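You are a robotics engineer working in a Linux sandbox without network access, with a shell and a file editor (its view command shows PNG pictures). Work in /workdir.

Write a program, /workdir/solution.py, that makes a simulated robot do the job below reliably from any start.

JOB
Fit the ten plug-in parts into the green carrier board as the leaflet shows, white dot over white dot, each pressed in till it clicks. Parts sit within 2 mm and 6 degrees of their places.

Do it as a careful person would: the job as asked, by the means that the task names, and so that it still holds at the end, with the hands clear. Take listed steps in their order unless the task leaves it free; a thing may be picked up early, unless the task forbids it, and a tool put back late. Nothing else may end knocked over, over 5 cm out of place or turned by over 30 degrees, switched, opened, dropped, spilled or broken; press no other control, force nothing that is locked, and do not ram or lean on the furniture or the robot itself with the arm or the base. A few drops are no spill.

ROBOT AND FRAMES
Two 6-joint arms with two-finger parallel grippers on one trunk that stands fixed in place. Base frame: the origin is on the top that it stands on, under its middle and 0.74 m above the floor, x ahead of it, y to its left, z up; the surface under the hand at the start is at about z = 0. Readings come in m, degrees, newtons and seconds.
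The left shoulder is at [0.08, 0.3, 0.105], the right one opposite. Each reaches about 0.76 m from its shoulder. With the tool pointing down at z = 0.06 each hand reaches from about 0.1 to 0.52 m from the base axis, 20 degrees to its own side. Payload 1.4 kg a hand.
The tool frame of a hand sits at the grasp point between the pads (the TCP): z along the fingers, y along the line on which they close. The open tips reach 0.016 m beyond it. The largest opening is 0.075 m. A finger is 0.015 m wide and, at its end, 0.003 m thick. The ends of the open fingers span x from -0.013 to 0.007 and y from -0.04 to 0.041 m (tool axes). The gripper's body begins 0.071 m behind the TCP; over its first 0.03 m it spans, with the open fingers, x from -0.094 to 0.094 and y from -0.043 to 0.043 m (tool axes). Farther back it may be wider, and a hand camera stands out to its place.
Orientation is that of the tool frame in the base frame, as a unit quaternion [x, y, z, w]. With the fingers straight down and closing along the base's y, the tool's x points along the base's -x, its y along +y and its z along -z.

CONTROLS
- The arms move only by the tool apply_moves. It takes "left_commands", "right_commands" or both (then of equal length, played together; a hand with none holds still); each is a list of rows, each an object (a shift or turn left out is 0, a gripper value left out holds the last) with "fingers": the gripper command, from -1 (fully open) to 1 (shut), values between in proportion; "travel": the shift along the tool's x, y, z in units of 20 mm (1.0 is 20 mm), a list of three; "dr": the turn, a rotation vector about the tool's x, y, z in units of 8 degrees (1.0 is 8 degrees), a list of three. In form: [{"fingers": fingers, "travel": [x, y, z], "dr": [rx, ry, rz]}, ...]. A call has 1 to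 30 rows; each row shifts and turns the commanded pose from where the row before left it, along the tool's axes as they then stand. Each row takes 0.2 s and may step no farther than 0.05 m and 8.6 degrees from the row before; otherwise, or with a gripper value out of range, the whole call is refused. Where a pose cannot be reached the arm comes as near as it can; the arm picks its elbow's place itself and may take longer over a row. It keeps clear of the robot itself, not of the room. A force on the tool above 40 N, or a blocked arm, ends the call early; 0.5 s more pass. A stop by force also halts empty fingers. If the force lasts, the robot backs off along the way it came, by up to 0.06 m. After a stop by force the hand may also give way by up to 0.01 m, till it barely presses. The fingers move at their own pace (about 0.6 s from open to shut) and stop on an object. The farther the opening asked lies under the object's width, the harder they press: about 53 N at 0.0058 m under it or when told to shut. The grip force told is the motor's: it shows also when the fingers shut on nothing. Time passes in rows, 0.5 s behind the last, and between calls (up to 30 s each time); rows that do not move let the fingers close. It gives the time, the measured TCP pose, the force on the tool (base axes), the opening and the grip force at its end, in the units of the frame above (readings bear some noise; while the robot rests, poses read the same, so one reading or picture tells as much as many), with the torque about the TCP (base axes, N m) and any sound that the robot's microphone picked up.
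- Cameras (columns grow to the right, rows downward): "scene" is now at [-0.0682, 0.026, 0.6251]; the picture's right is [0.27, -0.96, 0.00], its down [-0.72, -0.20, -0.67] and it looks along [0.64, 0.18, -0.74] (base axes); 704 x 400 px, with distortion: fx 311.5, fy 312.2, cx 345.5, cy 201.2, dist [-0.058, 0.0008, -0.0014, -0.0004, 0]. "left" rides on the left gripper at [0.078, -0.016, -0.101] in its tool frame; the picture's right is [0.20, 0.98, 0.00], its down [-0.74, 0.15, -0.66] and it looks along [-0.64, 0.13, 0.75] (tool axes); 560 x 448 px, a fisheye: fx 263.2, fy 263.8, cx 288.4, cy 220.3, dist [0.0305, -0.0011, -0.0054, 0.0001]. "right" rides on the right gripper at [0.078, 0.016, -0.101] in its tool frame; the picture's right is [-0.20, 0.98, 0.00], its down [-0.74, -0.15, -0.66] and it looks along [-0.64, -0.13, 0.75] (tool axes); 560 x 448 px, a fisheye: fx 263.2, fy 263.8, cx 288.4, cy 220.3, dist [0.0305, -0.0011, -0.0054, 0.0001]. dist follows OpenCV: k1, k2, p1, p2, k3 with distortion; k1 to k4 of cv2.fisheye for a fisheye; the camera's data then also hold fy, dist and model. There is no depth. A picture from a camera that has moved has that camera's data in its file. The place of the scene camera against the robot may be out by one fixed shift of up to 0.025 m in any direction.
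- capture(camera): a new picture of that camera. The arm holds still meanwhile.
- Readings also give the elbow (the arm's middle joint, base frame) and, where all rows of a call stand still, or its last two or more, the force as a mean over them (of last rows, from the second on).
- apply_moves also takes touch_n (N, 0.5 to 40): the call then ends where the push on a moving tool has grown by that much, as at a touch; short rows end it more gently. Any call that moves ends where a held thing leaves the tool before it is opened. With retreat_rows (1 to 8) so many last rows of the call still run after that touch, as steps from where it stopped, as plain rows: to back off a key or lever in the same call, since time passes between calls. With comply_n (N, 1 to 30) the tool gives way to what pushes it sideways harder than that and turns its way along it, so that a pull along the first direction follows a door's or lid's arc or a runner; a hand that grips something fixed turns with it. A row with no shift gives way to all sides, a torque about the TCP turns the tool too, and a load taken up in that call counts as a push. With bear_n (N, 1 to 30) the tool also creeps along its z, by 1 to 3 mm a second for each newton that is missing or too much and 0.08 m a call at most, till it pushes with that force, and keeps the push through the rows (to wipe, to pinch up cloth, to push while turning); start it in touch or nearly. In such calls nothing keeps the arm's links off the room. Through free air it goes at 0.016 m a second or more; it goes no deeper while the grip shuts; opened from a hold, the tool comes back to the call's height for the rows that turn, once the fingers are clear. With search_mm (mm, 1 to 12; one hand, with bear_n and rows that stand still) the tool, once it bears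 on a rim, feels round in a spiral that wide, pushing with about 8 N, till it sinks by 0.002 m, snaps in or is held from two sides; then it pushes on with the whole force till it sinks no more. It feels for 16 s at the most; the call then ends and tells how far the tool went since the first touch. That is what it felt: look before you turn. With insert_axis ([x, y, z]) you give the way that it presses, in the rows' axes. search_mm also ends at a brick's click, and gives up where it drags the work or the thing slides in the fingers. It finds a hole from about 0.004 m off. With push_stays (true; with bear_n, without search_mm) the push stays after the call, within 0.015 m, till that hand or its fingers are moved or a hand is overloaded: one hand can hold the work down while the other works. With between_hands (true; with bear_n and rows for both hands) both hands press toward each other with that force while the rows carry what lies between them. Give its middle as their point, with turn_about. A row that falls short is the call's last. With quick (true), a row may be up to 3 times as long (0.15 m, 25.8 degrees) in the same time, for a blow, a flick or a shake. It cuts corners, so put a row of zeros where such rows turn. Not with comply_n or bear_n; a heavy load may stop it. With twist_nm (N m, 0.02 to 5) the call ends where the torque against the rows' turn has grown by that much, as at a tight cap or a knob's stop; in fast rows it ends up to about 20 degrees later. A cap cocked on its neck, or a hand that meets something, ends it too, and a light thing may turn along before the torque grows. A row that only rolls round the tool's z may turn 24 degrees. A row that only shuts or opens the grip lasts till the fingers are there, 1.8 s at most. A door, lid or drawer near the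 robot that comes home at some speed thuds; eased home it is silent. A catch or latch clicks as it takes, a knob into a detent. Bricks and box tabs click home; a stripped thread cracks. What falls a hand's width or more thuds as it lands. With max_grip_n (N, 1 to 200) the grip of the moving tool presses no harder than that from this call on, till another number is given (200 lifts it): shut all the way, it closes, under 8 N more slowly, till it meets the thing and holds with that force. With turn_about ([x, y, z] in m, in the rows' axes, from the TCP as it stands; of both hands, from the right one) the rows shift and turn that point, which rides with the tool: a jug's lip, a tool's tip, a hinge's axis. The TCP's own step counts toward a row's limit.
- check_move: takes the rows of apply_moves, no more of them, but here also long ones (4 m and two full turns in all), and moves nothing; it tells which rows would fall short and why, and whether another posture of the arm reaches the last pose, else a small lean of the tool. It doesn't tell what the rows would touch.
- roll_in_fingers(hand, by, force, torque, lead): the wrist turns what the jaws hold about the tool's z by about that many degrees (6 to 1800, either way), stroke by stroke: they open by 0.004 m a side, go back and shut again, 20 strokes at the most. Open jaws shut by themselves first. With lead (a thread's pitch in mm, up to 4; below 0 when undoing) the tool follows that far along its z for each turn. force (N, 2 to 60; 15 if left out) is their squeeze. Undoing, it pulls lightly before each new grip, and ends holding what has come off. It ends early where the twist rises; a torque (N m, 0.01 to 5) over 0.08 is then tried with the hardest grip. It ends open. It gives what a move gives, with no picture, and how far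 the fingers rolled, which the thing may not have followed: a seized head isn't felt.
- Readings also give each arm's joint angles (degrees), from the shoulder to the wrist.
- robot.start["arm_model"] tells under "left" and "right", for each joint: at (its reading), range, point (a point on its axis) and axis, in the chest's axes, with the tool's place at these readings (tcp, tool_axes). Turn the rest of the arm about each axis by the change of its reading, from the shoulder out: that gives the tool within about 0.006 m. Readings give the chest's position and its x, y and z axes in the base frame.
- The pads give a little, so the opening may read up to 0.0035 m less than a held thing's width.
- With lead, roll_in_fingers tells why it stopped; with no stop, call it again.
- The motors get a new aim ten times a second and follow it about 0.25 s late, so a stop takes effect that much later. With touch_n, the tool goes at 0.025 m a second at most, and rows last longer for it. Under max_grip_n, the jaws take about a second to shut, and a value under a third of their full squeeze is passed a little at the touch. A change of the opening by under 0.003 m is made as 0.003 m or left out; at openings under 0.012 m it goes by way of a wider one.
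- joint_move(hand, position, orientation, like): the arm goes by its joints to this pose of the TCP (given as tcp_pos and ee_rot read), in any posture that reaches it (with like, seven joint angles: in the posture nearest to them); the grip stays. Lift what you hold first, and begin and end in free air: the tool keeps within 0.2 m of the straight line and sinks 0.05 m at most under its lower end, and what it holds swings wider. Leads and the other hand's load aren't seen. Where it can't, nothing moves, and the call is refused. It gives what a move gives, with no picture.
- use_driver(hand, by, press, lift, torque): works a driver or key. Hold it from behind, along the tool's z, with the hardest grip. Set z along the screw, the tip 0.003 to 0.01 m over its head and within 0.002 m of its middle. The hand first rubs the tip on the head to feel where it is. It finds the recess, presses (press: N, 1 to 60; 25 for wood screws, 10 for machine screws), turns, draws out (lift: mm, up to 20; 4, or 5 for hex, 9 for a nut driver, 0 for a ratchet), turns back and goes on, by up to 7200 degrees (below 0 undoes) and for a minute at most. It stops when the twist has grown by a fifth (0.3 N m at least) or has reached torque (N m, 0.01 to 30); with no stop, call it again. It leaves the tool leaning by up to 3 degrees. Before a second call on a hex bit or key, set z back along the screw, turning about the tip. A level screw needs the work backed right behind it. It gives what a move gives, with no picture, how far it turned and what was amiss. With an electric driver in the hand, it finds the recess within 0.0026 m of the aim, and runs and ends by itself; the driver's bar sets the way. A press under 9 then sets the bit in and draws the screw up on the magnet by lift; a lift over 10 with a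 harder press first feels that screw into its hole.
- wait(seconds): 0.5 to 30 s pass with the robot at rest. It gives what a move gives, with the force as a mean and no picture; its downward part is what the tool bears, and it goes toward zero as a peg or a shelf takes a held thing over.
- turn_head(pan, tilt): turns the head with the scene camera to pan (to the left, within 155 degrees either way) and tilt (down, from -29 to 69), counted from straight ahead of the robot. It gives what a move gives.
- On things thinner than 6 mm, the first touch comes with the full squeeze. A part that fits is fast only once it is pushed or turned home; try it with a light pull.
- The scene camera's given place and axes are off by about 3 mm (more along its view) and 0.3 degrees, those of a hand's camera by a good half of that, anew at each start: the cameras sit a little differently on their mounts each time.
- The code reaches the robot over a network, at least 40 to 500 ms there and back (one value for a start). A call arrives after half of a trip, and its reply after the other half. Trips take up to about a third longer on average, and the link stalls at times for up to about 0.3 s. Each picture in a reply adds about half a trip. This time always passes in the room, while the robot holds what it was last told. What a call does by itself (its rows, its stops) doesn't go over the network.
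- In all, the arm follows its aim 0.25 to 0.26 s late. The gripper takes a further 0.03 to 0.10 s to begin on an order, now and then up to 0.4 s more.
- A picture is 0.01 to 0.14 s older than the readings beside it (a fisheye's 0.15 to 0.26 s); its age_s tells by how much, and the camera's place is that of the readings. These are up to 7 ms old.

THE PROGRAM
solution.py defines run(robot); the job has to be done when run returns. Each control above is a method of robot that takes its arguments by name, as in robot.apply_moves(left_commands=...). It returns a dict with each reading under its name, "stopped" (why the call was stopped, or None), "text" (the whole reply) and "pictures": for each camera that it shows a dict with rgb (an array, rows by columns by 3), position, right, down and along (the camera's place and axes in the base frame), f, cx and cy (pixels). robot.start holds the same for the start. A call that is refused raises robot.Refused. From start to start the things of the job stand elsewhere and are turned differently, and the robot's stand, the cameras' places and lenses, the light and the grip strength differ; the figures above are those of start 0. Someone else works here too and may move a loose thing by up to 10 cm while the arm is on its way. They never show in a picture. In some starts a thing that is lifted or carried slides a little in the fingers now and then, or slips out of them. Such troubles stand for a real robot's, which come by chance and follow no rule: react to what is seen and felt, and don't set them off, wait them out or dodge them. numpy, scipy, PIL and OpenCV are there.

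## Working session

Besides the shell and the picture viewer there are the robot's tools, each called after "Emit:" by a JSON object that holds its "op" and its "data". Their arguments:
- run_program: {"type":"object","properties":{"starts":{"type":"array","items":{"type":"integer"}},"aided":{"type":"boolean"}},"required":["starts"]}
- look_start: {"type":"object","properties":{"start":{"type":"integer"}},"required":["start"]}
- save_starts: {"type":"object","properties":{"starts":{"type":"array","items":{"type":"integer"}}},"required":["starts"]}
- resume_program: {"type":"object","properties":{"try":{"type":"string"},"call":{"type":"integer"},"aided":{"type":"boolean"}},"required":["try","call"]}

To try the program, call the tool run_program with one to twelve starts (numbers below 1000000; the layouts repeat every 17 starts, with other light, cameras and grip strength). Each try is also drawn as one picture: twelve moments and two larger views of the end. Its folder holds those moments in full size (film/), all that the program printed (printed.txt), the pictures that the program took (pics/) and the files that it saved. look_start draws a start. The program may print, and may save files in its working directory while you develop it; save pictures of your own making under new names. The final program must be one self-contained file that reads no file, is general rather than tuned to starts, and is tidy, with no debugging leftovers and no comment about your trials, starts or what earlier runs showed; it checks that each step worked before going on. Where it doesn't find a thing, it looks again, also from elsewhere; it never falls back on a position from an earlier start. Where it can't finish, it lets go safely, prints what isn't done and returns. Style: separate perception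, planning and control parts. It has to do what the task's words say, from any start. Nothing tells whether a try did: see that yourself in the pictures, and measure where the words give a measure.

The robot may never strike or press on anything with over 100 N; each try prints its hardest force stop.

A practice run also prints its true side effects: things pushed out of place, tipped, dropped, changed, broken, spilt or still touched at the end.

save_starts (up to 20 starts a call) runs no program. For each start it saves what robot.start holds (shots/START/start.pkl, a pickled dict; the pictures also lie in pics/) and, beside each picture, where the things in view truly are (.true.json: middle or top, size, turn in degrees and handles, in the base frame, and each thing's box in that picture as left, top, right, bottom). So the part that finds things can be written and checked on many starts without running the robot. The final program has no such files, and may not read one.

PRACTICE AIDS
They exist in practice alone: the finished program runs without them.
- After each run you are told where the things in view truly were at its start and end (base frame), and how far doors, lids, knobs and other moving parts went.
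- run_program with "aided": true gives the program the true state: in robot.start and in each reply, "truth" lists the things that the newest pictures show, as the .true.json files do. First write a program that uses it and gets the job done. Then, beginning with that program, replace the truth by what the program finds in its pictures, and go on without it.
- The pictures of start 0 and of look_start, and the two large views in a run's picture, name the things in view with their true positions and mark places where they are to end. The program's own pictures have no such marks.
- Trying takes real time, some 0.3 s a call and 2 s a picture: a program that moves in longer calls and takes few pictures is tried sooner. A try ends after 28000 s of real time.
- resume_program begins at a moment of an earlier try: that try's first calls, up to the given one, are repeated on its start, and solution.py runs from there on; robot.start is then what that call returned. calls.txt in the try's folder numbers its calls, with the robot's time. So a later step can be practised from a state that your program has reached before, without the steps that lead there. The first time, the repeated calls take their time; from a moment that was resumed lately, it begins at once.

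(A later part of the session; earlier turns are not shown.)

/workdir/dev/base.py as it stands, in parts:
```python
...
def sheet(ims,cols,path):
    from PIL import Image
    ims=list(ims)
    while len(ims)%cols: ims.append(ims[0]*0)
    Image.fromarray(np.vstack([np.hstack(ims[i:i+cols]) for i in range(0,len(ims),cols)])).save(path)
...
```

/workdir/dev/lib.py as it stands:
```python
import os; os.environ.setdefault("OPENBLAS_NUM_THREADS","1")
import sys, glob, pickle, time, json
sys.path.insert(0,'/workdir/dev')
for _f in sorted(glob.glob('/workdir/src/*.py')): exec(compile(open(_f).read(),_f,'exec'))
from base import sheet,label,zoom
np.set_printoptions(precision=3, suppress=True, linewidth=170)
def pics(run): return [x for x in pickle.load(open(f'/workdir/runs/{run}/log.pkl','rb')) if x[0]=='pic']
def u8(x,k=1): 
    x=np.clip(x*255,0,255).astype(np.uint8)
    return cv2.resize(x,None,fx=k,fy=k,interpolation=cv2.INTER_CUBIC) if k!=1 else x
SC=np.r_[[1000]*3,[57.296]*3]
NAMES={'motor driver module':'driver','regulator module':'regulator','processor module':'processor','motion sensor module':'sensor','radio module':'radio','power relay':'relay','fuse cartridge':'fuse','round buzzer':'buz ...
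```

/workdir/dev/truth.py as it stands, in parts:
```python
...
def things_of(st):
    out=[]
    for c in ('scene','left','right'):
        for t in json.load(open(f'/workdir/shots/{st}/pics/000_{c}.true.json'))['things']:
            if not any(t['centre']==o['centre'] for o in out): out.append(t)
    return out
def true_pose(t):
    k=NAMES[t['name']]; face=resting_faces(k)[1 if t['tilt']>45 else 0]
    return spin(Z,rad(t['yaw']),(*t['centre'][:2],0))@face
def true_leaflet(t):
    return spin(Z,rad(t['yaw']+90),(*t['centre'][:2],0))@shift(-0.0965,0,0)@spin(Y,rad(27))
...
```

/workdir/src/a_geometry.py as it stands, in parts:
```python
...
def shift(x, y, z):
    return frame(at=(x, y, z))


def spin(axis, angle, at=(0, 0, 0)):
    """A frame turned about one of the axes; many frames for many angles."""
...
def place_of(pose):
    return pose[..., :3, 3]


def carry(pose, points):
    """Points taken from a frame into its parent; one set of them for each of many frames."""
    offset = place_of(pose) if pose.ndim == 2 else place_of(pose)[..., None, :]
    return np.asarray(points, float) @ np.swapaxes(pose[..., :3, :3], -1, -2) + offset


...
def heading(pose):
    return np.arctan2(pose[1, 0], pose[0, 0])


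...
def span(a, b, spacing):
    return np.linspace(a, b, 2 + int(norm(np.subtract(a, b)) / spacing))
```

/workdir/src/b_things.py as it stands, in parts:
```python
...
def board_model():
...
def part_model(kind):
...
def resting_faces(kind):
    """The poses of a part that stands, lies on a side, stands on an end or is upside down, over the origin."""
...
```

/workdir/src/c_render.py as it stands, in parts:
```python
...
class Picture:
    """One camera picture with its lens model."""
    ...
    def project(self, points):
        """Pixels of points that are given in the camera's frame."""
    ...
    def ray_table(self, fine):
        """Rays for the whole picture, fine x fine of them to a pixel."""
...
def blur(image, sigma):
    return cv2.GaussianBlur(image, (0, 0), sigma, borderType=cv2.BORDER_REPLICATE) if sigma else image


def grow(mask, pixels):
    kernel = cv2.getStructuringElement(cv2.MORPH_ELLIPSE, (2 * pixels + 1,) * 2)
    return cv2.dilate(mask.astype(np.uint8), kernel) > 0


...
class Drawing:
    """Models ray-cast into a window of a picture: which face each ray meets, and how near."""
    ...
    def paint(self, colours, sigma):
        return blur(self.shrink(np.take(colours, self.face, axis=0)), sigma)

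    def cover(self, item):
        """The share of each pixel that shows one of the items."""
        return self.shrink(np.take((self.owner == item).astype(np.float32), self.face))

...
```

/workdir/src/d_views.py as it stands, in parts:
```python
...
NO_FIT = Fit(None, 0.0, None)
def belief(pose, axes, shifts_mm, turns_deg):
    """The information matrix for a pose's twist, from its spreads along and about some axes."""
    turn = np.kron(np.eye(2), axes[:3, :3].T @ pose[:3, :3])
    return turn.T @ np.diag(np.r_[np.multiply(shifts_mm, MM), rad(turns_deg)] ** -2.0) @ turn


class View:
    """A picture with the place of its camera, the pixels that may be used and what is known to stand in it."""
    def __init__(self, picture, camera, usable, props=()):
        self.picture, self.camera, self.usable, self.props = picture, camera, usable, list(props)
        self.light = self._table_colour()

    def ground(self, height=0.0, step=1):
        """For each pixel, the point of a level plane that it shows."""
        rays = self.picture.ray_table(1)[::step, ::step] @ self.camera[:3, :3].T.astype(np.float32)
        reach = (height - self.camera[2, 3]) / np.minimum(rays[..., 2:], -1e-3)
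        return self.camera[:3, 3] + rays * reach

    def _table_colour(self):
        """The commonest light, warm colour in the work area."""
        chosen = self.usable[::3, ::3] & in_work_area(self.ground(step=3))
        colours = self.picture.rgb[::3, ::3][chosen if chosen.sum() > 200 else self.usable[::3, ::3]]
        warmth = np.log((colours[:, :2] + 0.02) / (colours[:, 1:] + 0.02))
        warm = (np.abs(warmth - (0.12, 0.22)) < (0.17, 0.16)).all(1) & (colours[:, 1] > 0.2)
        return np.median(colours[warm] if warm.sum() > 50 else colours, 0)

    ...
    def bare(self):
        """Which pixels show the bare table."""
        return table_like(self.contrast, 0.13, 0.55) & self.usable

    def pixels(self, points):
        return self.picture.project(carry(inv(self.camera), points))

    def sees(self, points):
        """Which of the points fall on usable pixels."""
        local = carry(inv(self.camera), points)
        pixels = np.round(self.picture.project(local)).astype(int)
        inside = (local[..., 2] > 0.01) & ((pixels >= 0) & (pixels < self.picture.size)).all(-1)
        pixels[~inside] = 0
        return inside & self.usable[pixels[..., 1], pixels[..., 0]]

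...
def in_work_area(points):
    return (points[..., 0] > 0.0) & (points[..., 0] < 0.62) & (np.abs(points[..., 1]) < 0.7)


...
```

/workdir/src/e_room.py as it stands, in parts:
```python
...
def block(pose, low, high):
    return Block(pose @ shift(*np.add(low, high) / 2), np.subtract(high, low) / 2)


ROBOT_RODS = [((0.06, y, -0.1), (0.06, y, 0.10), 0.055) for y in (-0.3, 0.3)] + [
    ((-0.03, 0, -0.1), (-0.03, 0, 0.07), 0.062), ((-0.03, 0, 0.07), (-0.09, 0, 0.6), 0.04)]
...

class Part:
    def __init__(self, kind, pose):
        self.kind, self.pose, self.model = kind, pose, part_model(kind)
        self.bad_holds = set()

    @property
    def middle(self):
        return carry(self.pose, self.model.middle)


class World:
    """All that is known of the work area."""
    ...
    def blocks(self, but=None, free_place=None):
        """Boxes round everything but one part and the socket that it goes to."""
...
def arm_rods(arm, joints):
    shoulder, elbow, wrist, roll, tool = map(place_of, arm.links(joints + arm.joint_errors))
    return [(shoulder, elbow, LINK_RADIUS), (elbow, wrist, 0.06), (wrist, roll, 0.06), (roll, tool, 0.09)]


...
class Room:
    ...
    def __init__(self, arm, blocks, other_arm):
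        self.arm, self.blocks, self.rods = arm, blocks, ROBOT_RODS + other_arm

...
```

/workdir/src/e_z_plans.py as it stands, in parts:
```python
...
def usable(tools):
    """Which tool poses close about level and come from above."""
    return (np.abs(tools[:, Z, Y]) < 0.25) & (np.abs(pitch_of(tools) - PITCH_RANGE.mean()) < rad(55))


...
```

View /workdir/pics/f.png

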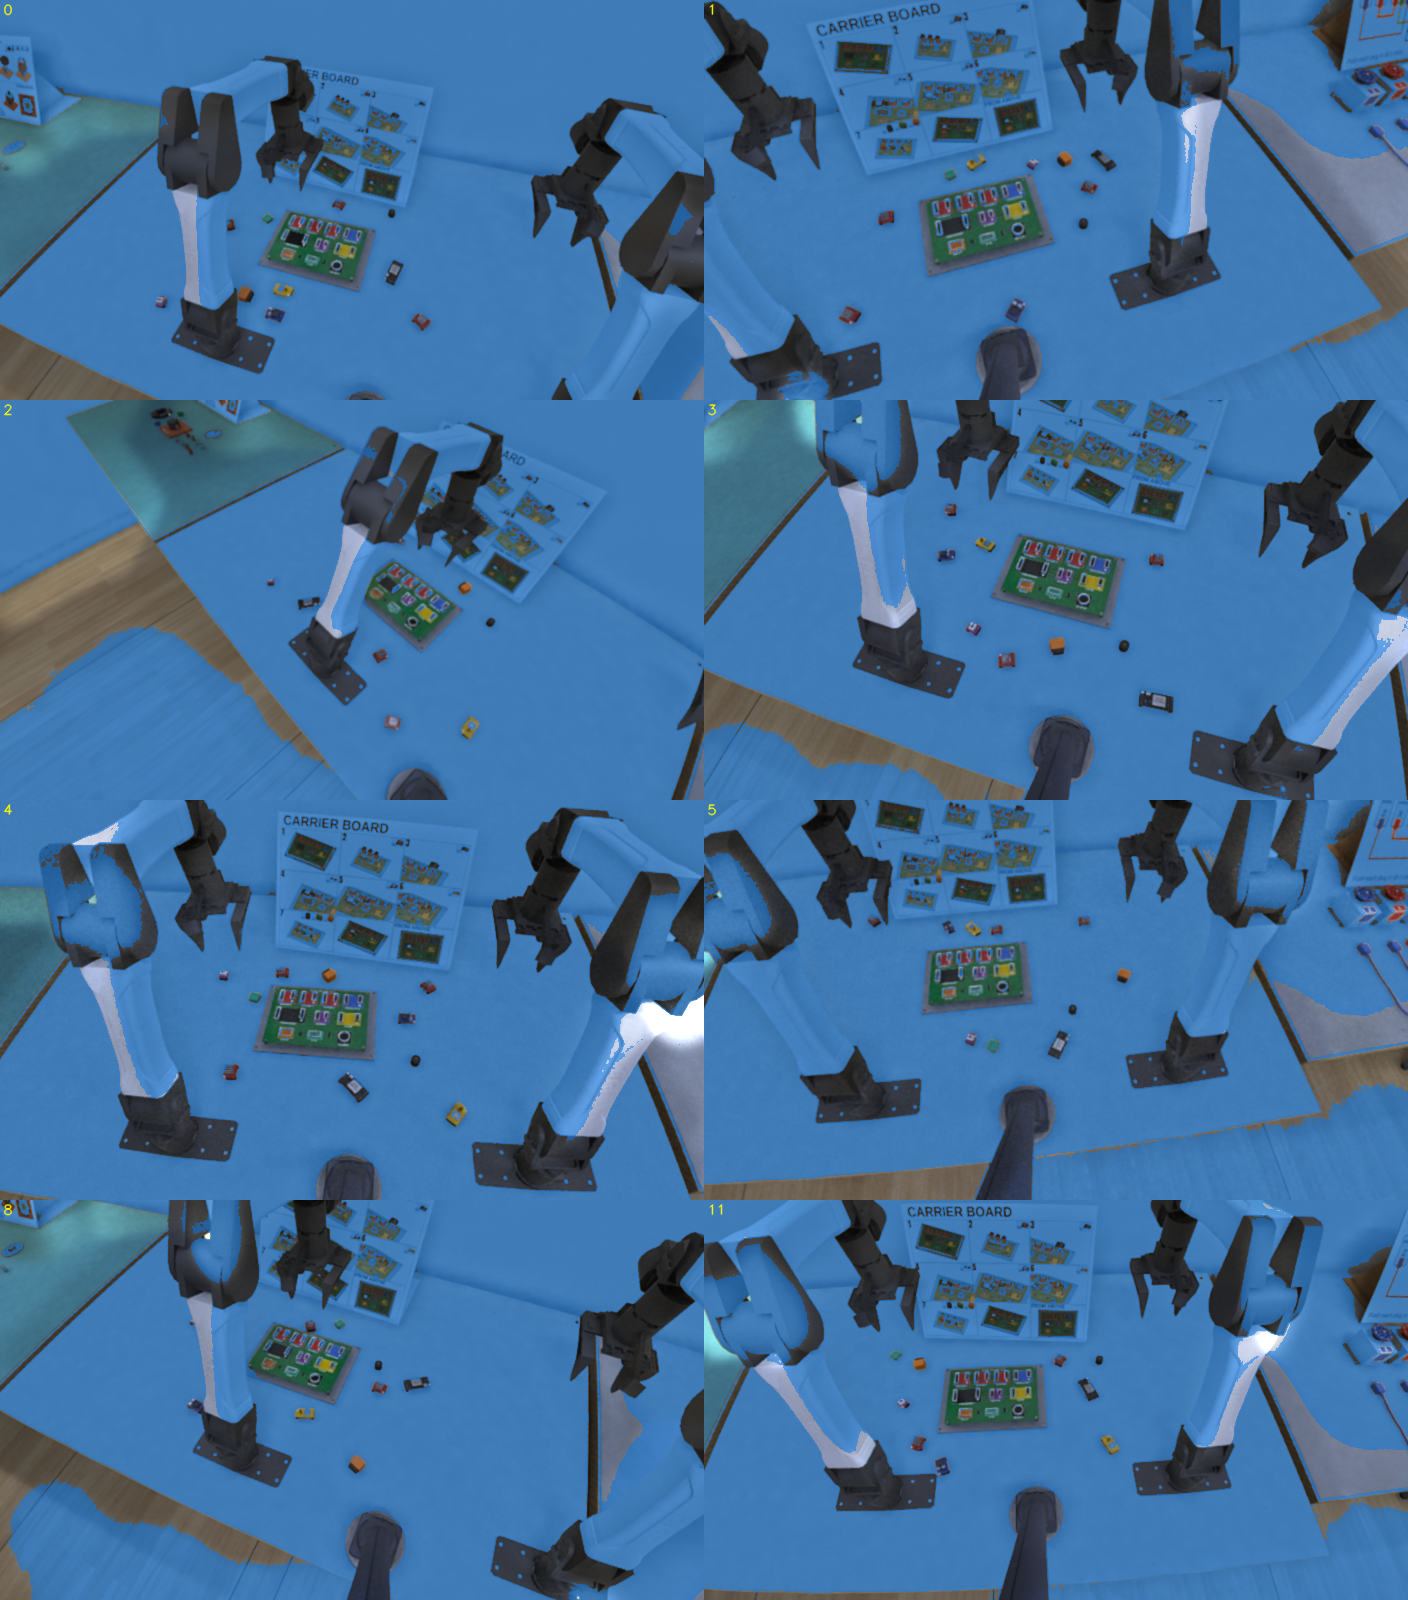

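```bash
cd /workdir; cat > src/d_z_finding.py <<'EOF'
# =============================================================================
# PERCEPTION: finding the board, the leaflet and the parts
# =============================================================================

Sighting = namedtuple("Sighting", "kind pose score")
LEAFLET_WIDTH, LEAFLET_LEAN = 0.42, rad(27)


def find_board(view):
    """The board in a scene view, wherever and however it lies."""
    tint, ground = view.picture.rgb / view.light, view.ground(BOARD_HEIGHT)
    green = (tint[..., 1] > 1.6 * tint[..., 0]) & (tint[..., 1] > 1.2 * tint[..., 2]) & in_work_area(ground) & view.usable
    count, labels, stats, _ = cv2.connectedComponentsWithStats(grow(green, 2).astype(np.uint8))
    best = NO_FIT
    for label in 1 + np.argsort(-stats[1:, cv2.CC_STAT_AREA])[:3]:
        middle, size, angle = cv2.minAreaRect(ground[green & (labels == label)][:, :2].astype(np.float32))
        if not 0.1 < max(size) < 0.3:
            continue
        turns = sorted(rad(angle + np.arange(0, 360, 90)), key=np.sin)
        for turn, (x, y) in itertools.product(turns, sorted(itertools.product((0, -0.015, 0.015), repeat=2), key=norm)):
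            guess = spin(Z, turn, (middle[0] + x, middle[1] + y, BOARD_HEIGHT))
            fit = view.fit(board_model(), guess, belief(guess, guess, [30, 30, 15], [0.5, 0.5, 8]), (4, 3, 2, 1, 0.6))
            best = max(best, fit, key=agreement_of)
            if best.agreement > 0.75:
                return best
    return best if best.agreement > 0.6 else NO_FIT


def find_leaflet(views):
    """The leaflet's frame, at the middle of its lower edge, where paper meets table; None if it isn't seen."""
    cell, best, best_score = 0.004, None, 0.4
    ahead, across = np.meshgrid(np.arange(0.25, 0.66, cell), np.arange(-0.8, 0.8, cell), indexing="ij")
    papers = []
    for view in views:
        tint = (blur(view.picture.rgb, 0.7) + 0.02) / (view.light + 0.02)
        papers.append(np.clip(np.log(tint[..., 2] / tint[..., 0]) / 0.14, 0, 1) * (tint[..., 1] > 0.6))
    for yaw in rad(np.arange(-30, 31, 1.5)):
        points = carry(spin(Z, yaw), np.stack([ahead, across, 0 * ahead], -1))
        seen = [view.sees(points).astype(np.float32) for view in views]
        paper = sum(s * cv2.remap(p, view.pixels(points).astype(np.float32), None, cv2.INTER_LINEAR)
                    for view, p, s in zip(views, papers, seen))

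        def strip(width, rows, cols=0):
            mean = [cv2.blur(image, (round(width / cell), 3)) for image in (paper, sum(seen))]
            return np.roll((mean[0] + 0.05) / (mean[1] + 0.1), (-rows, -round(cols / cell)), (0, 1))

        beyond = LEAFLET_WIDTH / 2 + 0.02
        score = strip(LEAFLET_WIDTH, 2) - strip(LEAFLET_WIDTH, -2) - 0.15 * (strip(0.03, 2, beyond) + strip(0.03, 2, -beyond))
        score[~in_work_area(points)] = 0
        at = np.unravel_index(score[3:-3].argmax(), score[3:-3].shape)
        if score[3:-3][at] > best_score:
            best, best_score = spin(Z, yaw, points[3:-3][at]) @ spin(Y, LEAFLET_LEAN), score[3:-3][at]
    return best


def outline_mask(view, blocks=(), rods=()):
    """The pixels that some blocks and rods cover."""
    mask, back = np.zeros(view.usable.shape, np.uint8), inv(view.camera)
    cube = np.array([p for p in itertools.product((-1, -0.5, 0, 0.5, 1), repeat=3) if 1 in np.abs(p)])
    for pose, half in blocks:
        points = carry(back @ pose, cube * half)
        points = points[points[:, Z] > 0.25 * norm(points, axis=1)]
        if len(points) > 2:
            cv2.fillConvexPoly(mask, cv2.convexHull(view.picture.project(points).round().astype(np.int32)), 1)
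    for a, b, radius in rods:
        for point in carry(back, span(a, b, 0.015)):
            if point[Z] > max(0.4 * norm(point), radius):
                size = view.picture.focal[0] * radius / (norm(point) if view.picture.fisheye else point[Z])
                cv2.circle(mask, tuple(int(v) for v in view.picture.project(point)), int(size), 1, -1)
    return mask > 0


class Blob:
    """A patch that isn't table, to be explained by one of the parts."""

    SLIDE = 8

    def __init__(self, view, mask, open_ground):
        self.view, self.mask = view, mask
        self.middle = view.ground(0.01)[mask].mean(0)
        self.pixel_size = norm(self.middle - place_of(view.camera)) / view.picture.focal[0]
        self.whole = open_ground[grow(mask, 2)].mean() > 0.97
        self._open = np.pad(open_ground.astype(np.float32), self.SLIDE)
        seen = (np.sqrt(view.contrast) - 1) * (grow(mask, 3) & open_ground)[..., None]
        self._seen = np.pad(seen.astype(np.float32), ((self.SLIDE,) * 2,) * 2 + ((0, 0),))
        self._energy = (seen ** 2).sum()

    def explain(self, kind, pose, slide=True):
        """The share of the patch's contrast that a part explains, slid to where it does so best."""
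        model, view = part_model(kind), self.view
        window = view.picture.window(carry(inv(view.camera) @ pose, model.outline), 3)
        left, top, right, bottom = window
        if min(right - left, bottom - top) < 4:
            return Sighting(kind, pose, -1.0)
        drawing = Drawing(view.picture, [(model, inv(view.camera) @ pose)], window, 1 + (self.pixel_size > 1.2 * MM or not slide))
        drawn = np.sqrt(drawing.paint(drawing.expected, 1.2)) - 1
        area = np.s_[top:bottom + 2 * self.SLIDE, left:right + 2 * self.SLIDE]
        gain = (2 * cv2.matchTemplate(self._seen[area], drawn, cv2.TM_CCORR)
                - cv2.matchTemplate(self._open[area], (drawn ** 2).sum(-1), cv2.TM_CCORR))
        row, col = np.unravel_index(gain.argmax(), gain.shape) if slide else (self.SLIDE, self.SLIDE)
        middle = carry(pose, model.middle)
        moved = view.point_at(view.pixels(middle) + (col - self.SLIDE, row - self.SLIDE), middle[Z])
        return Sighting(kind, shift(*(moved - middle)) @ pose, gain[row, col] / self._energy)

    def sightings(self, kind, face, yaws):
        return sorted((self.explain(kind, spin(Z, yaw, (*self.middle[:2], 0)) @ face) for yaw in yaws), key=lambda s: -s.score)

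    def recognise(self, kinds, tumbled=False):
        """The likeliest parts and poses, best first."""
        ways = [(kind, face) for kind in kinds for face in resting_faces(kind)[:6 if tumbled else 1 + (kind in PLUGS)]]
        ways.sort(key=lambda way: -self.sightings(*way, rad(np.arange(0, 360, 51.5)))[0].score)
        found = [s for way in ways[:3] for s in self.sightings(*way, rad(np.arange(0, 360, 15)))]
        return sorted(found, key=lambda s: -s.score)


def find_blobs(view, hidden):
    """The patches of a part's size on the table, outside the hidden pixels."""
    open_ground = view.usable & ~hidden & in_work_area(view.ground(0.01))
    count, labels, stats, centres = cv2.connectedComponentsWithStats((open_ground & ~view.bare).astype(np.uint8))
    blobs = []
    for label in range(1, count):
        pixel_size = norm(view.point_at(centres[label], 0.01) - place_of(view.camera)) / view.picture.focal[0]
        area, extent = stats[label, cv2.CC_STAT_AREA] * pixel_size ** 2, stats[label, 2:4].max() * pixel_size
        if area > 90 * MM ** 2 and extent < 0.11 and view.bare[grow(labels == label, 2) & (labels != label)].mean() > 0.4:
            blobs.append(Blob(view, labels == label, open_ground))
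    return blobs
EOF
python - <<'EOF'
p='/workdir/src/d_views.py'; s=open(p).read()
old=s[s.index("    def ground"):s.index("    def _table_colour")]
new='''    def _meet(self, rays, height):
        rays = rays @ self.camera[:3, :3].T
        return place_of(self.camera) + rays * (height - self.camera[Z, 3]) / np.minimum(rays[..., Z:], -1e-3)

    def point_at(self, pixel, height):
        return self._meet(self.picture.rays(pixel), height)

    def ground(self, height=0.0, step=1):
        """For each pixel, the point of a level plane that it shows."""
        if (height, step) not in self._grounds:
            self._grounds[height, step] = self._meet(self.picture.ray_table(1)[::step, ::step], height)
        return self._grounds[height, step]

'''
s=s.replace(old,new).replace("        self.light = self._table_colour()","        self._grounds = {}\n        self.light = self._table_colour()")
s=s.replace("(points[..., 0] > 0.0) & (points[..., 0] < 0.62)","(points[..., 0] > -0.02) & (points[..., 0] < 0.62)")
open(p,'w').write(s)
EOF
cd dev; cat > t12.py <<'EOF'
from truth import *
ims=[]; KINDS=list(SYMMETRY)
for st in eval(sys.argv[1]):
    s=pickle.load(open(f'../shots/{st}/start.pkl','rb')); pic=Picture(s['pictures']['scene']); v=View(pic,pic.given,pic.valid)
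    rods=ROBOT_RODS+sum((arm_rods(Arm(h),np.delete(rad(s[h+'_joint angles']),2)) for h in SIDES),[])
    v=View(pic,pic.given,~outline_mask(v,ROBOT_BLOCKS[:0],rods[4:]))
    t=time.time(); b=find_board(v); t1=time.time(); lf=find_leaflet([v]); t2=time.time()
    th=things_of(st); tl=true_leaflet([t for t in th if t['name']=='leaflet'][0])
    if b.pose is None: print(st,'NO BOARD'); continue
    w=World(b.pose,lf); hidden=outline_mask(v,w.blocks()[:2]+w.blocks()[-1:]*(lf is not None)+ROBOT_BLOCKS,ROBOT_RODS) if lf is not None else None
    blobs=find_blobs(v,grow(hidden,1)); out=[]; d=[]
    P=[(NAMES[t['name']],true_pose(t),np.array(t['centre'])) for t in th if t['name'] in NAMES]
    im=u8(v.contrast*0.5); im[hidden|~v.usable]//=2
    for bl in blobs:
        r=bl.recognise(KINDS); k,M,c=min(P,key=lambda p:norm(p[2]-bl.middle)); e=carry(r[0].pose,part_model(r[0].kind).middle)-c
        alt=next((x for x in r if x.kind!=r[0].kind),r[0])
        if norm(e)>0.04: out.append(f'FALSE {r[0].kind} {r[0].score:.2f} {bl.middle[:2]} w{bl.whole:d}'); continue
        d.append(e); dy=deg(np.arccos(np.clip(r[0].pose[:3,0]@M[:3,0],-1,1)))
        out.append(f"{k[:4]}{'' if k==r[0].kind else '!='+r[0].kind} {r[0].score:.2f}/{alt.score:.2f} {dy:.0f}"+('' if bl.whole else ' part'))
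        cv2.circle(im,tuple(int(x) for x in v.pixels(bl.middle)),12,(255,0,255),1)
    print(st,'board',place_of(b.pose),round(deg(heading(b.pose)),1),round(b.agreement,2),'leaflet',((place_of(lf)-place_of(tl))*1000).round(),round(deg(heading(lf)-heading(tl)),1),'shift',(np.median(d,0)*1000).round(),len(d),'t',round(t1-t,1),round(t2-t1,1),round(time.time()-t2,1))
    print('     ',' | '.join(out),flush=True); ims.append(label(im,st))
sheet(ims[:8],2,'../pics/f.png')
EOF
python t12.py "range(17)"
```

```text
0 board [0.309 0.199 0.023] -90.2 0.9 leaflet [0. 6. 0.] 0.0 shift [-6. 10. -0.] 7 t 0.9 0.2 1.9
      fuse 0.85/0.64 38 part | proc 0.91/0.53 3 | FALSE processor 0.60 [0.119 0.436] w0 | radi 0.79/0.31 1 | rela 0.84/0.72 3 part | sens 0.75/0.62 82 | regu 0.91/0.74 0 | driv 0.84/0.38 1
1 board [0.285 0.001 0.025] -89.7 0.92 leaflet [27. 18.  0.] -0.5 shift [24. 10. -1.] 4 t 0.9 0.3 1.4
      rela 0.84/0.64 10 part | proc 0.87/0.46 5 part | driv 0.81/0.49 1 | FALSE fuse -0.00 [ 0.197 -0.333] w0 | buzz 0.98/0.80 160 | FALSE processor 0.55 [ 0.146 -0.294] w0
2 board [0.303 0.276 0.023] -89.8 0.91 leaflet [ -6. -15.   0.] 0.5 shift [-10. -12.  -1.] 5 t 0.9 0.2 1.3
      sens 0.86/0.60 8 | proc 0.87/0.55 3 part | FALSE processor 0.84 [0.14  0.294] w0 | driv 0.84/0.60 1 | driv 0.33/0.23 2 | radi 0.64/0.21 3 part
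3 board [0.307 0.114 0.021] -90.3 0.89 leaflet [-1. 22.  0.] 0.0 shift [-6. 25. -0.] 2 t 0.9 0.3 0.5
      radi 0.72/0.47 2 | regu 0.85/0.65 6
4 board [0.33  0.102 0.025] -89.8 0.88 leaflet [26. 18.  0.] 0.0 shift [16. 12. -0.] 3 t 0.8 0.2 0.9
      fuse 0.84/0.49 12 | regu 0.85/0.73 2 | driv 0.84/0.53 5 part | FALSE buzzer 0.83 [0.12  0.437] w0
5 board [0.32  0.11  0.021] -90.0 0.9 leaflet [ 8. 18.  0.] 0.0 shift nan 0 t 0.8 0.2 0.7
      FALSE processor 0.73 [ 0.399 -0.677] w0 | FALSE sensor 0.02 [ 0.373 -0.639] w0 | FALSE sensor 0.03 [0.365 0.665] w0
6 board [ 0.331 -0.019  0.025] -89.9 0.87 leaflet [26. -7.  0.] 0.0 shift nan 0 t 0.9 0.3 0.0
      
7 board [ 0.299 -0.007  0.022] -89.7 0.92 leaflet [-10.   7.   0.] 1.0 shift [-13.   2.  -1.] 6 t 0.8 0.2 1.3
      driv 0.89/0.71 169 part | driv 0.79/0.56 1 | rela 0.82/0.66 1 | buzz 0.98/0.91 124 part | radi 0.71/0.52 11 part | driv 0.90/0.46 5 part
8 board [0.309 0.299 0.024] -89.7 0.87 leaflet [ 2. 11.  0.] -1.0 shift [-3. 11. -1.] 4 t 0.8 0.2 0.9
      buzz 0.97/0.86 68 | proc 0.89/0.42 2 | driv 0.84/0.45 2 | radi 0.78/0.39 5
9 board [0.306 0.078 0.02 ] -90.1 0.89 leaflet [ -4. -14.   0.] 0.0 shift [-8. -9. -1.] 1 t 0.8 0.2 0.7
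      FALSE processor 0.84 [ 0.528 -0.503] w0 | driv 0.90/0.59 9 | FALSE driver 0.70 [0.148 0.311] w0
10 board [0.329 0.006 0.016] -89.9 0.89 leaflet [12. 20.  0.] -0.5 shift [12. 17. -1.] 3 t 0.8 0.2 0.7
      driv 0.90/0.77 68 part | rela 0.87/0.65 96 part | proc 0.94/0.56 1
11 board [0.26  0.105 0.021] -89.9 0.87 leaflet [-0. 14.  0.] -1.0 shift nan 0 t 0.9 0.2 0.0
      
12 board [ 0.301 -0.053  0.013] -89.8 0.89 leaflet [-17.  11.   0.] -0.5 shift [-16.  10.  -1.] 2 t 0.1 0.2 0.5
      proc 0.87/0.44 6 | buzz 0.96/0.79 14
13 board [0.32  0.157 0.023] -90.3 0.91 leaflet [11. 15.  0.] -1.0 shift [ 7. 17. -0.] 8 t 0.8 0.2 2.3
      FALSE sensor 0.06 [0.377 0.625] w0 | driv 0.92/0.91 8 part | rela 0.85/0.68 15 part | radi 0.86/0.51 11 part | sens 0.83/0.55 6 | FALSE buzzer 0.78 [0.125 0.436] w0 | driv 0.82/0.61 1 | buzz 0.97/0.80 153 | fuse 0.83/0.40 84 | driv 0.87/0.42 3 | FALSE processor 0.67 [0.024 0.062] w0
14 board [0.3   0.09  0.029] -89.8 0.9 leaflet [-4. -3.  0.] 0.5 shift [-8. -1. -1.] 6 t 0.9 0.2 1.3
      driv 0.85/0.68 12 part | proc 0.89/0.71 5 part | buzz 0.97/0.79 62 | fuse 0.83/0.47 92 | radi 0.76/0.40 9 | driv 0.80/0.53 1
15 board [ 0.317 -0.023  0.021] -90.4 0.87 leaflet [  8. -14.   0.] 0.0 shift [  2. -13.  -1.] 8 t 0.8 0.2 2.2
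      FALSE regulator 0.54 [0.417 0.457] w0 | fuse 0.85/0.53 159 | regu 0.88/0.64 2 | driv 0.86/0.54 174 | driv 0.82/0.75 6 | FALSE regulator 0.54 [0.15  0.306] w0 | driv 0.80/0.37 1 | radi 0.76/0.31 3 | proc 0.91/0.40 6 part | buzz 0.97/0.75 58
16 board [0.317 0.074 0.02 ] -89.9 0.92 leaflet [  4. -18.   0.] 0.0 shift [  1. -15.  -0.] 7 t 0.9 0.3 1.8
      FALSE fuse 0.00 [0.386 0.441] w0 | regu!=processor 0.50/0.47 35 part | radi 0.75/0.50 15 part | buzz 0.97/0.87 125 | sens 0.67/0.39 1 | driv 0.88/0.54 6 | proc 0.87/0.42 3 part | rela 0.69/0.63 12
numpy/_core/fromnumeric.py:3860: RuntimeWarning: Mean of empty slice.
  return _methods._mean(a, axis=axis, dtype=dtype,
numpy/_core/_methods.py:144: RuntimeWarning: invalid value encountered in scalar divide
  ret = ret.dtype.type(ret / rcount)
```

View /workdir/pics/f.png

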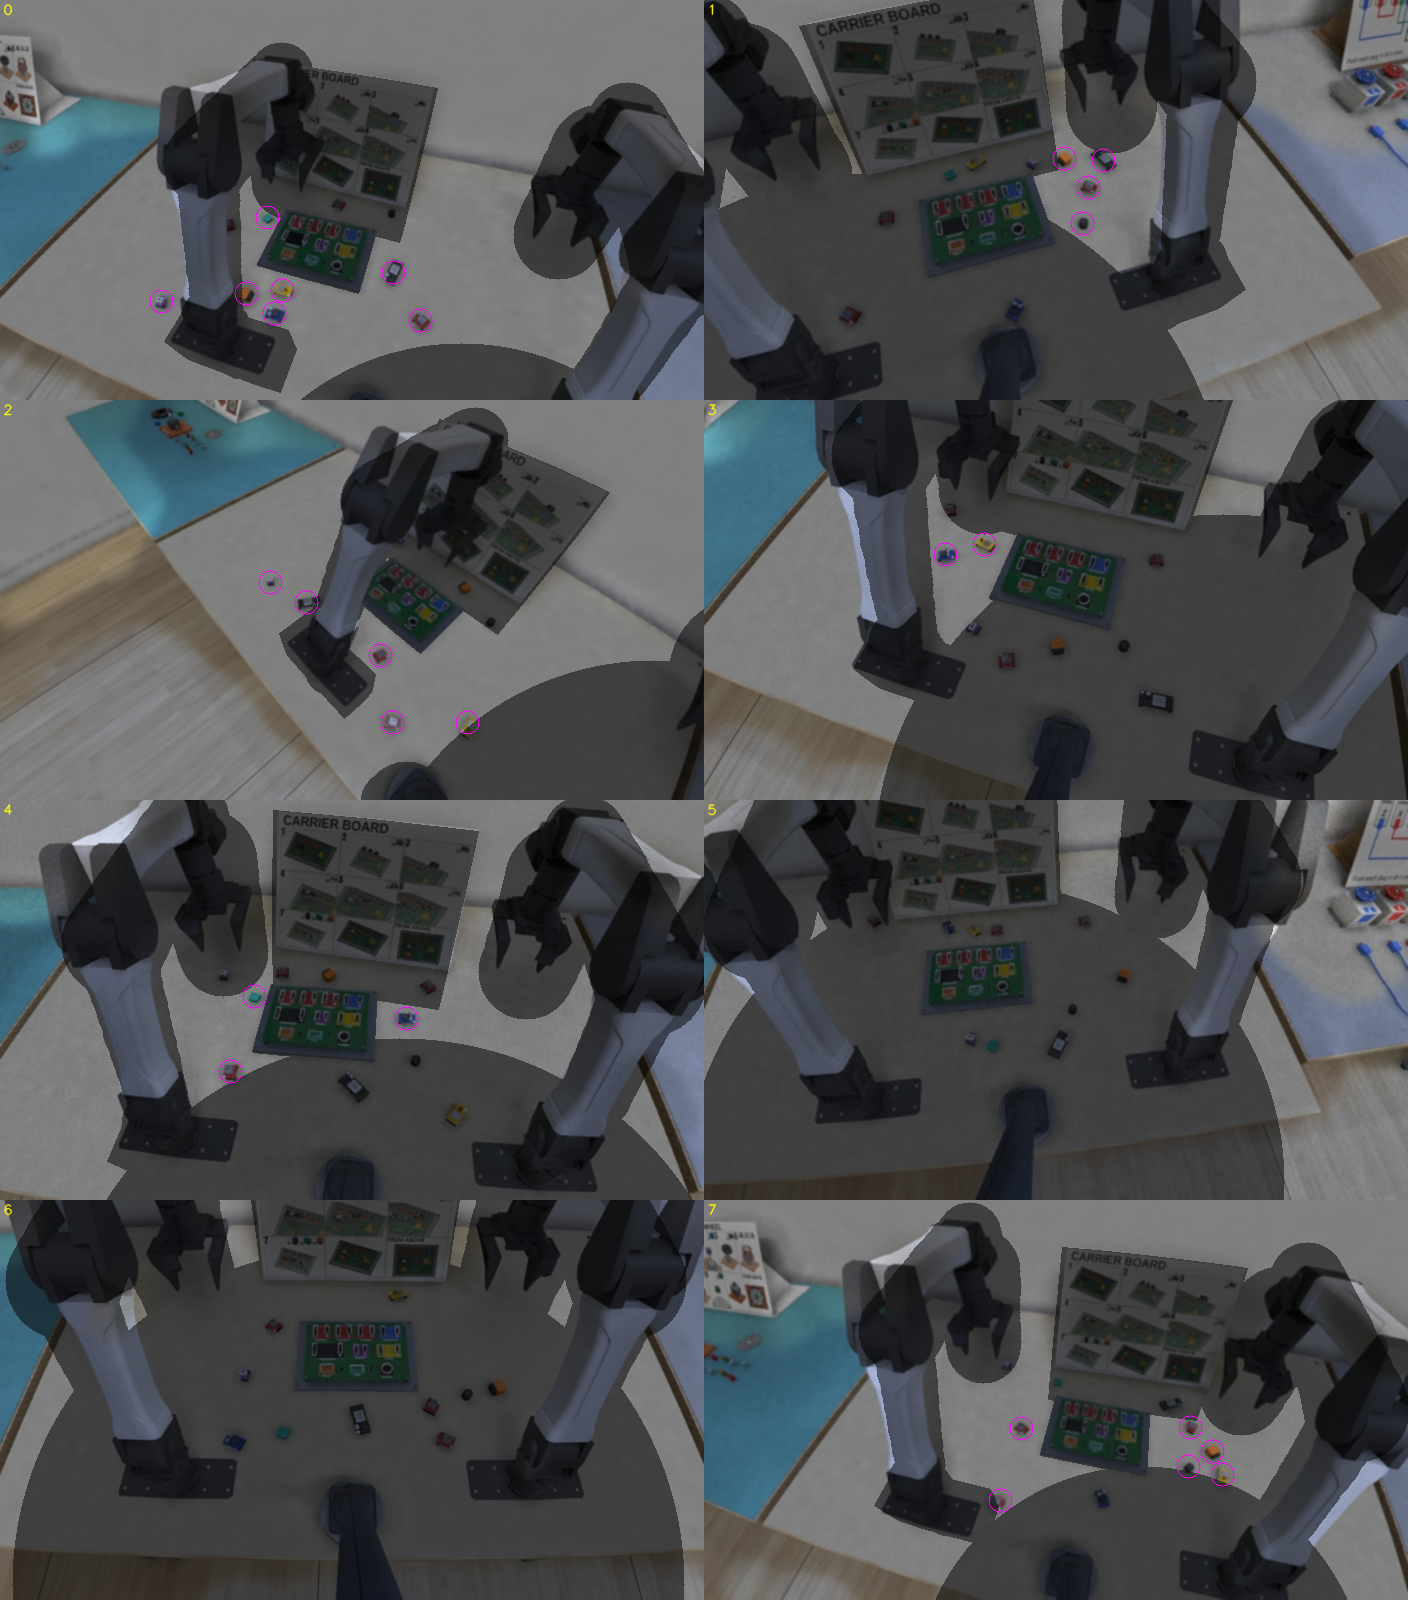

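```bash
cd /workdir; df -h . | tail -1; ls runs/008_start6 runs/008_start6/pics | head -30; head -20 runs/008_start6/calls.txt | cut -c1-200; python - <<'EOF'
p='/workdir/src/d_z_finding.py'; s=open(p).read()
s=s.replace('''        points = carry(back @ pose, cube * half)
''','''        points = carry(back, np.maximum(carry(pose, cube * half), (-np.inf, -np.inf, 0)))
''')
s=s.replace('''            if point[Z] > max(0.4 * norm(point), radius):''','''            if point[Z] > max(0.4 * norm(point), 0.12):''')
open(p,'w').write(s)
p='/workdir/src/e_room.py'; s=open(p).read()
old=s[s.index("ROBOT_RODS = "):s.index("class Part")]
s=s.replace(old,'''ROBOT_RODS = [((0.06, y, 0), (0.06, y, 0.10), 0.055) for y in (-0.3, 0.3)] + [((-0.03, 0, 0), (-0.03, 0, 0.07), 0.062)]
MAST = ((-0.03, 0, 0.07), (-0.09, 0, 0.6), 0.04)
ROBOT_BLOCKS = [block(shift(0.06, y, 0), (-0.042, -0.107, -0.1), (0.042, 0.107, 0.015)) for y in (-0.3, 0.3)]


''')
s=s.replace("ROBOT_RODS + other_arm","[*ROBOT_RODS, MAST, *other_arm]")
s=s.replace("(roll, tool, 0.09)]","(roll, (roll + 2 * tool) / 3, 0.09)]")
open(p,'w').write(s)
EOF
cd dev; sed -i 's/rods\[4:\]/rods[3:]/' t12.py; python t12.py "range(17)" 2>&1 | cut -c1-330
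```

```text
/dev/vda        252G  1.8G   80G   3% /
runs/008_start6:
calls.txt
film
film.png
log.pkl
pics
printed.txt
solution.py

runs/008_start6/pics:
000_left.json
000_left.png
000_right.json
000_right.png
000_scene.json
000_scene.png
006_left.json
006_left.png
011_left.json
011_left.png
016_left.json
016_left.png
020_left.json
020_left.png
024_left.json
024_left.png
028_left.json
028_left.png
032_left.json
032_left.png
1 2.4 s joint_move
2 6.0 s apply_moves
3 6.9 s joint_move
4 10.0 s apply_moves
5 10.3 s capture
6 17.9 s apply_moves
7 21.9 s apply_moves
8 22.9 s apply_moves
9 23.1 s capture
10 29.5 s apply_moves
11 30.5 s apply_moves
12 30.8 s capture
13 34.9 s apply_moves
14 35.9 s apply_moves
15 36.1 s capture
16 40.2 s apply_moves
17 41.2 s apply_moves
18 41.5 s capture
19 47.9 s apply_moves
20 48.9 s apply_moves
0 board [0.309 0.198 0.023] -90.2 0.9 leaflet [0. 6. 0.] 0.0 shift [-6. 10. -0.] 7 t 0.8 0.2 2.2
      fuse 0.85/0.56 38 | proc 0.91/0.53 3 | FALSE processor 0.60 [0.119 0.436] w0 | radi 0.79/0.31 1 | rela 0.84/0.72 3 part | sens 0.75/0.62 82 | regu 0.91/0.74 0 | driv 0.84/0.38 1 | FALSE processor 0.81 [ 0.138 -0.316] w0 | FALSE processor 0.58 [0.038 0.022] w0
1 board [0.285 0.001 0.025] -89.7 0.91 leaflet [27. 18.  0.] -0.5 shift [23. 11. -0.] 9 t 0.8 0.2 2.9
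      rela 0.86/0.63 5 | proc 0.88/0.46 5 | sens 0.85/0.48 4 | fuse 0.81/0.70 44 part | driv 0.81/0.49 1 | driv 0.84/0.50 2 | FALSE fuse -0.00 [ 0.197 -0.333] w0 | buzz 0.98/0.80 160 | regu 0.83/0.66 0 | driv 0.88/0.52 7 | FALSE processor 0.77 [0.166 0.336] w0 | FALSE processor 0.77 [0.109 0.246] w0 | FALSE processor 0.84 [0.127
2 board [0.304 0.276 0.023] -89.9 0.91 leaflet [ -6. -15.   0.] 0.5 shift [-11. -13.  -0.] 7 t 0.8 0.2 1.9
      sens 0.86/0.60 8 | rela 0.91/0.76 72 part | proc 0.87/0.55 3 part | buzz 0.98/0.80 5 | FALSE processor 0.84 [0.14  0.294] w0 | driv 0.84/0.60 1 | driv 0.33/0.23 2 | radi 0.79/0.22 3 | FALSE sensor 0.10 [ 0.386 -0.404] w0
3 board [0.307 0.114 0.021] -90.3 0.89 leaflet [-1. 22.  0.] 0.0 shift [-7. 25. -0.] 9 t 0.8 0.2 3.2
      driv 0.86/0.63 6 | radi 0.72/0.47 2 | FALSE buzzer 0.66 [ 0.503 -0.286] w0 | regu 0.85/0.65 6 | driv 0.81/0.51 5 | sens 0.81/0.41 4 | rela 0.74/0.62 5 | buzz 0.97/0.76 75 | driv 0.85/0.33 7 | proc 0.90/0.36 4 | FALSE fuse -0.01 [ 0.162 -0.325] w0 | FALSE regulator 0.68 [ 0.134 -0.297] w0 | FALSE processor 0.51 [0.02  0.056
4 board [0.33  0.102 0.025] -89.8 0.88 leaflet [26. 18.  0.] 0.0 shift [18. 12. -0.] 10 t 0.8 0.2 2.8
      driv 0.83/0.67 96 | sens 0.83/0.71 1 part | rela 0.90/0.66 179 part | driv 0.87/0.80 6 part | fuse 0.84/0.48 12 | regu 0.85/0.73 2 | buzz 0.96/0.77 34 | driv 0.83/0.54 5 | proc 0.89/0.33 3 | FALSE buzzer 0.83 [0.12  0.437] w0 | FALSE sensor 0.18 [ 0.194 -0.345] w0 | radi 0.76/0.34 8 | FALSE processor 0.56 [ 0.145 -0.304] w
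5 board [0.319 0.11  0.021] -90.0 0.9 leaflet [ 8. 22.  0.] 0.0 shift [ 6. 20. -0.] 9 t 0.8 0.2 2.9
      FALSE processor 0.73 [ 0.399 -0.677] w0 | driv 0.82/0.52 4 | FALSE sensor 0.02 [ 0.373 -0.639] w0 | driv 0.85/0.61 91 part | radi 0.82/0.51 2 part | regu 0.94/0.93 6 part | rela 0.83/0.69 0 | buzz 0.96/0.76 137 | FALSE processor 0.61 [ 0.14  -0.295] w0 | proc 0.87/0.34 3 | sens 0.75/0.38 12 | fuse 0.79/0.30 162 | FALSE pro
6 board [ 0.332 -0.019  0.024] -90.0 0.87 leaflet [26. -7.  0.] 0.0 shift [19. -9. -0.] 9 t 0.8 0.3 2.7
      driv 0.85/0.52 174 | sens 0.77/0.57 6 | rela 0.87/0.69 2 | buzz 0.96/0.78 50 | driv 0.86/0.59 0 | proc 0.89/0.42 0 | fuse 0.79/0.32 18 | regu 0.88/0.70 7 | driv 0.83/0.48 8 | FALSE relay 0.77 [ 0.128 -0.438] w0 | FALSE processor 0.86 [ 0.108 -0.247] w0 | FALSE processor 0.50 [ 0.053 -0.017] w0
7 board [ 0.299 -0.008  0.022] -89.7 0.92 leaflet [-10.   3.   0.] 1.0 shift [-14.   2.  -0.] 10 t 0.8 0.2 2.8
      sens 0.82/0.60 4 | fuse 0.84/0.74 54 part | proc 0.92/0.60 4 part | driv 0.89/0.70 169 | driv 0.79/0.56 1 | rela 0.82/0.66 1 | buzz 0.98/0.79 79 | radi 0.69/0.35 11 | regu 0.89/0.73 2 | driv 0.85/0.34 5 part | FALSE processor 0.71 [0.01  0.349] w0 | FALSE processor 0.82 [0.011 0.237] w0 | FALSE processor 0.71 [ 0.012 -0.23
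8 board [0.309 0.299 0.024] -89.8 0.86 leaflet [ 2. 11.  0.] -1.0 shift [-4. 11. -0.] 7 t 0.8 0.2 2.0
      driv 0.87/0.73 1 part | fuse 0.82/0.78 93 part | buzz 0.97/0.78 68 | proc 0.89/0.42 2 | driv 0.84/0.45 2 | radi 0.78/0.39 5 | rela 0.63/0.62 8 | FALSE processor 0.58 [0.039 0.03 ] w0 | FALSE processor 0.78 [ 0.147 -0.32 ] w0
9 board [0.306 0.078 0.02 ] -90.0 0.89 leaflet [ -4. -14.   0.] 0.0 shift [ -9. -12.  -0.] 10 t 0.8 0.3 3.1
      FALSE processor 0.70 [0.477 0.488] w0 | sens 0.85/0.52 14 | fuse 0.85/0.76 70 part | regu 0.88/0.70 2 part | FALSE processor 0.84 [ 0.527 -0.502] w0 | driv 0.90/0.59 9 | driv 0.84/0.48 3 | buzz 0.96/0.78 37 | rela 0.82/0.57 177 | FALSE processor 0.81 [0.139 0.305] w0 | driv 0.82/0.64 2 | proc 0.87/0.39 7 | radi 0.69/0.43 3
10 board [0.329 0.006 0.016] -89.9 0.9 leaflet [12. 20.  0.] -0.5 shift [11. 16. -0.] 10 t 0.8 0.3 3.4
      driv 0.87/0.75 7 part | sens 0.85/0.44 177 part | rela 0.84/0.65 81 | proc 0.94/0.56 1 | radi 0.67/0.55 7 | regu 0.89/0.64 5 | driv 0.81/0.47 81 | FALSE fuse -0.00 [ 0.181 -0.326] w0 | FALSE processor 0.61 [ 0.143 -0.293] w0 | FALSE processor 0.70 [0.366 0.67 ] w0 | driv 0.86/0.40 10 | FALSE processor 0.90 [ 0.069 -0.185] 
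11 board [0.26  0.105 0.021] -89.9 0.87 leaflet [ 1. 22.  0.] -1.0 shift [-4. 15. -0.] 9 t 0.8 0.3 2.6
      fuse 0.69/0.48 169 | rela 0.88/0.58 177 | buzz 0.96/0.78 179 | driv 0.88/0.76 1 part | proc 0.90/0.44 6 | sens 0.79/0.30 169 | FALSE processor 0.75 [ 0.142 -0.305] w0 | radi 0.73/0.35 4 | driv 0.83/0.53 2 | regu 0.92/0.86 3 part | FALSE processor 0.91 [ 0.05  -0.185] w0 | FALSE processor 0.68 [0.037 0.039] w0
12 board [ 0.301 -0.053  0.013] -89.8 0.89 leaflet [-17.  11.   0.] -0.5 shift [-16.   6.  -0.] 9 t 0.1 0.3 2.7
      proc 0.87/0.44 6 | regu 0.87/0.62 6 | buzz 0.96/0.79 14 | fuse 0.85/0.45 170 | rela 0.71/0.58 4 | driv 0.85/0.40 3 | radi 0.76/0.38 10 | driv 0.84/0.38 6 | FALSE processor 0.94 [ 0.012 -0.337] w0 | sens 0.67/-0.29 2 | FALSE processor 0.80 [ 0.012 -0.234] w0 | FALSE processor 0.92 [0.011 0.234] w0
13 board [0.32  0.157 0.023] -90.3 0.9 leaflet [11. 15.  0.] -1.0 shift [ 8. 16. -0.] 9 t 0.8 0.2 3.2
      FALSE sensor 0.06 [0.377 0.625] w0 | driv 0.92/0.91 8 part | proc 0.92/0.80 4 part | rela 0.85/0.68 15 part | radi 0.76/0.52 4 part | sens 0.83/0.55 6 | FALSE buzzer 0.78 [0.125 0.436] w0 | driv 0.82/0.61 1 | buzz 0.97/0.80 153 | fuse 0.83/0.40 84 | driv 0.87/0.42 3 | FALSE regulator 0.61 [ 0.143 -0.309] w0 | FALSE fuse -0
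14 board [0.3   0.09  0.029] -89.8 0.89 leaflet [-4.  5.  0.] 0.5 shift [-8.  0. -0.] 9 t 0.8 0.2 2.5
      regu 0.94/0.92 4 part | sens 0.80/0.69 155 | driv 0.85/0.62 12 | proc 0.87/0.44 5 | buzz 0.97/0.79 62 | fuse 0.83/0.47 92 | radi 0.76/0.40 9 | driv 0.80/0.53 1 | rela 0.63/0.49 85 | FALSE processor 0.72 [0.012 0.35 ] w0 | FALSE processor 0.89 [0.012 0.238] w0
15 board [ 0.317 -0.023  0.021] -90.3 0.87 leaflet [  8. -14.   0.] 0.0 shift [  2. -13.  -0.] 9 t 0.8 0.2 2.6
      FALSE regulator 0.54 [0.417 0.457] w0 | fuse 0.85/0.53 159 | regu 0.88/0.64 2 | driv 0.86/0.50 174 | rela 0.84/0.68 68 part | driv 0.82/0.62 6 | FALSE regulator 0.52 [0.149 0.306] w0 | driv 0.80/0.37 1 | radi 0.76/0.31 3 | proc 0.89/0.38 6 part | buzz 0.97/0.75 58 | FALSE processor 0.52 [ 0.045 -0.019] w0
16 board [0.317 0.074 0.02 ] -89.9 0.91 leaflet [  4. -18.   0.] 0.0 shift [  1. -16.  -0.] 9 t 0.8 0.2 2.6
      driv 0.91/0.82 3 part | driv 0.93/0.88 10 part | fuse 0.87/0.64 36 part | radi 0.72/0.51 15 part | buzz 0.97/0.78 125 | sens 0.67/0.39 1 | driv 0.88/0.54 6 | proc 0.85/0.42 3 | rela 0.69/0.63 12 | FALSE processor 0.93 [0.056 0.186] w0 | FALSE processor 0.52 [ 0.045 -0.024] w0 | FALSE sensor 0.26 [ 0.162 -0.478] w0
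```

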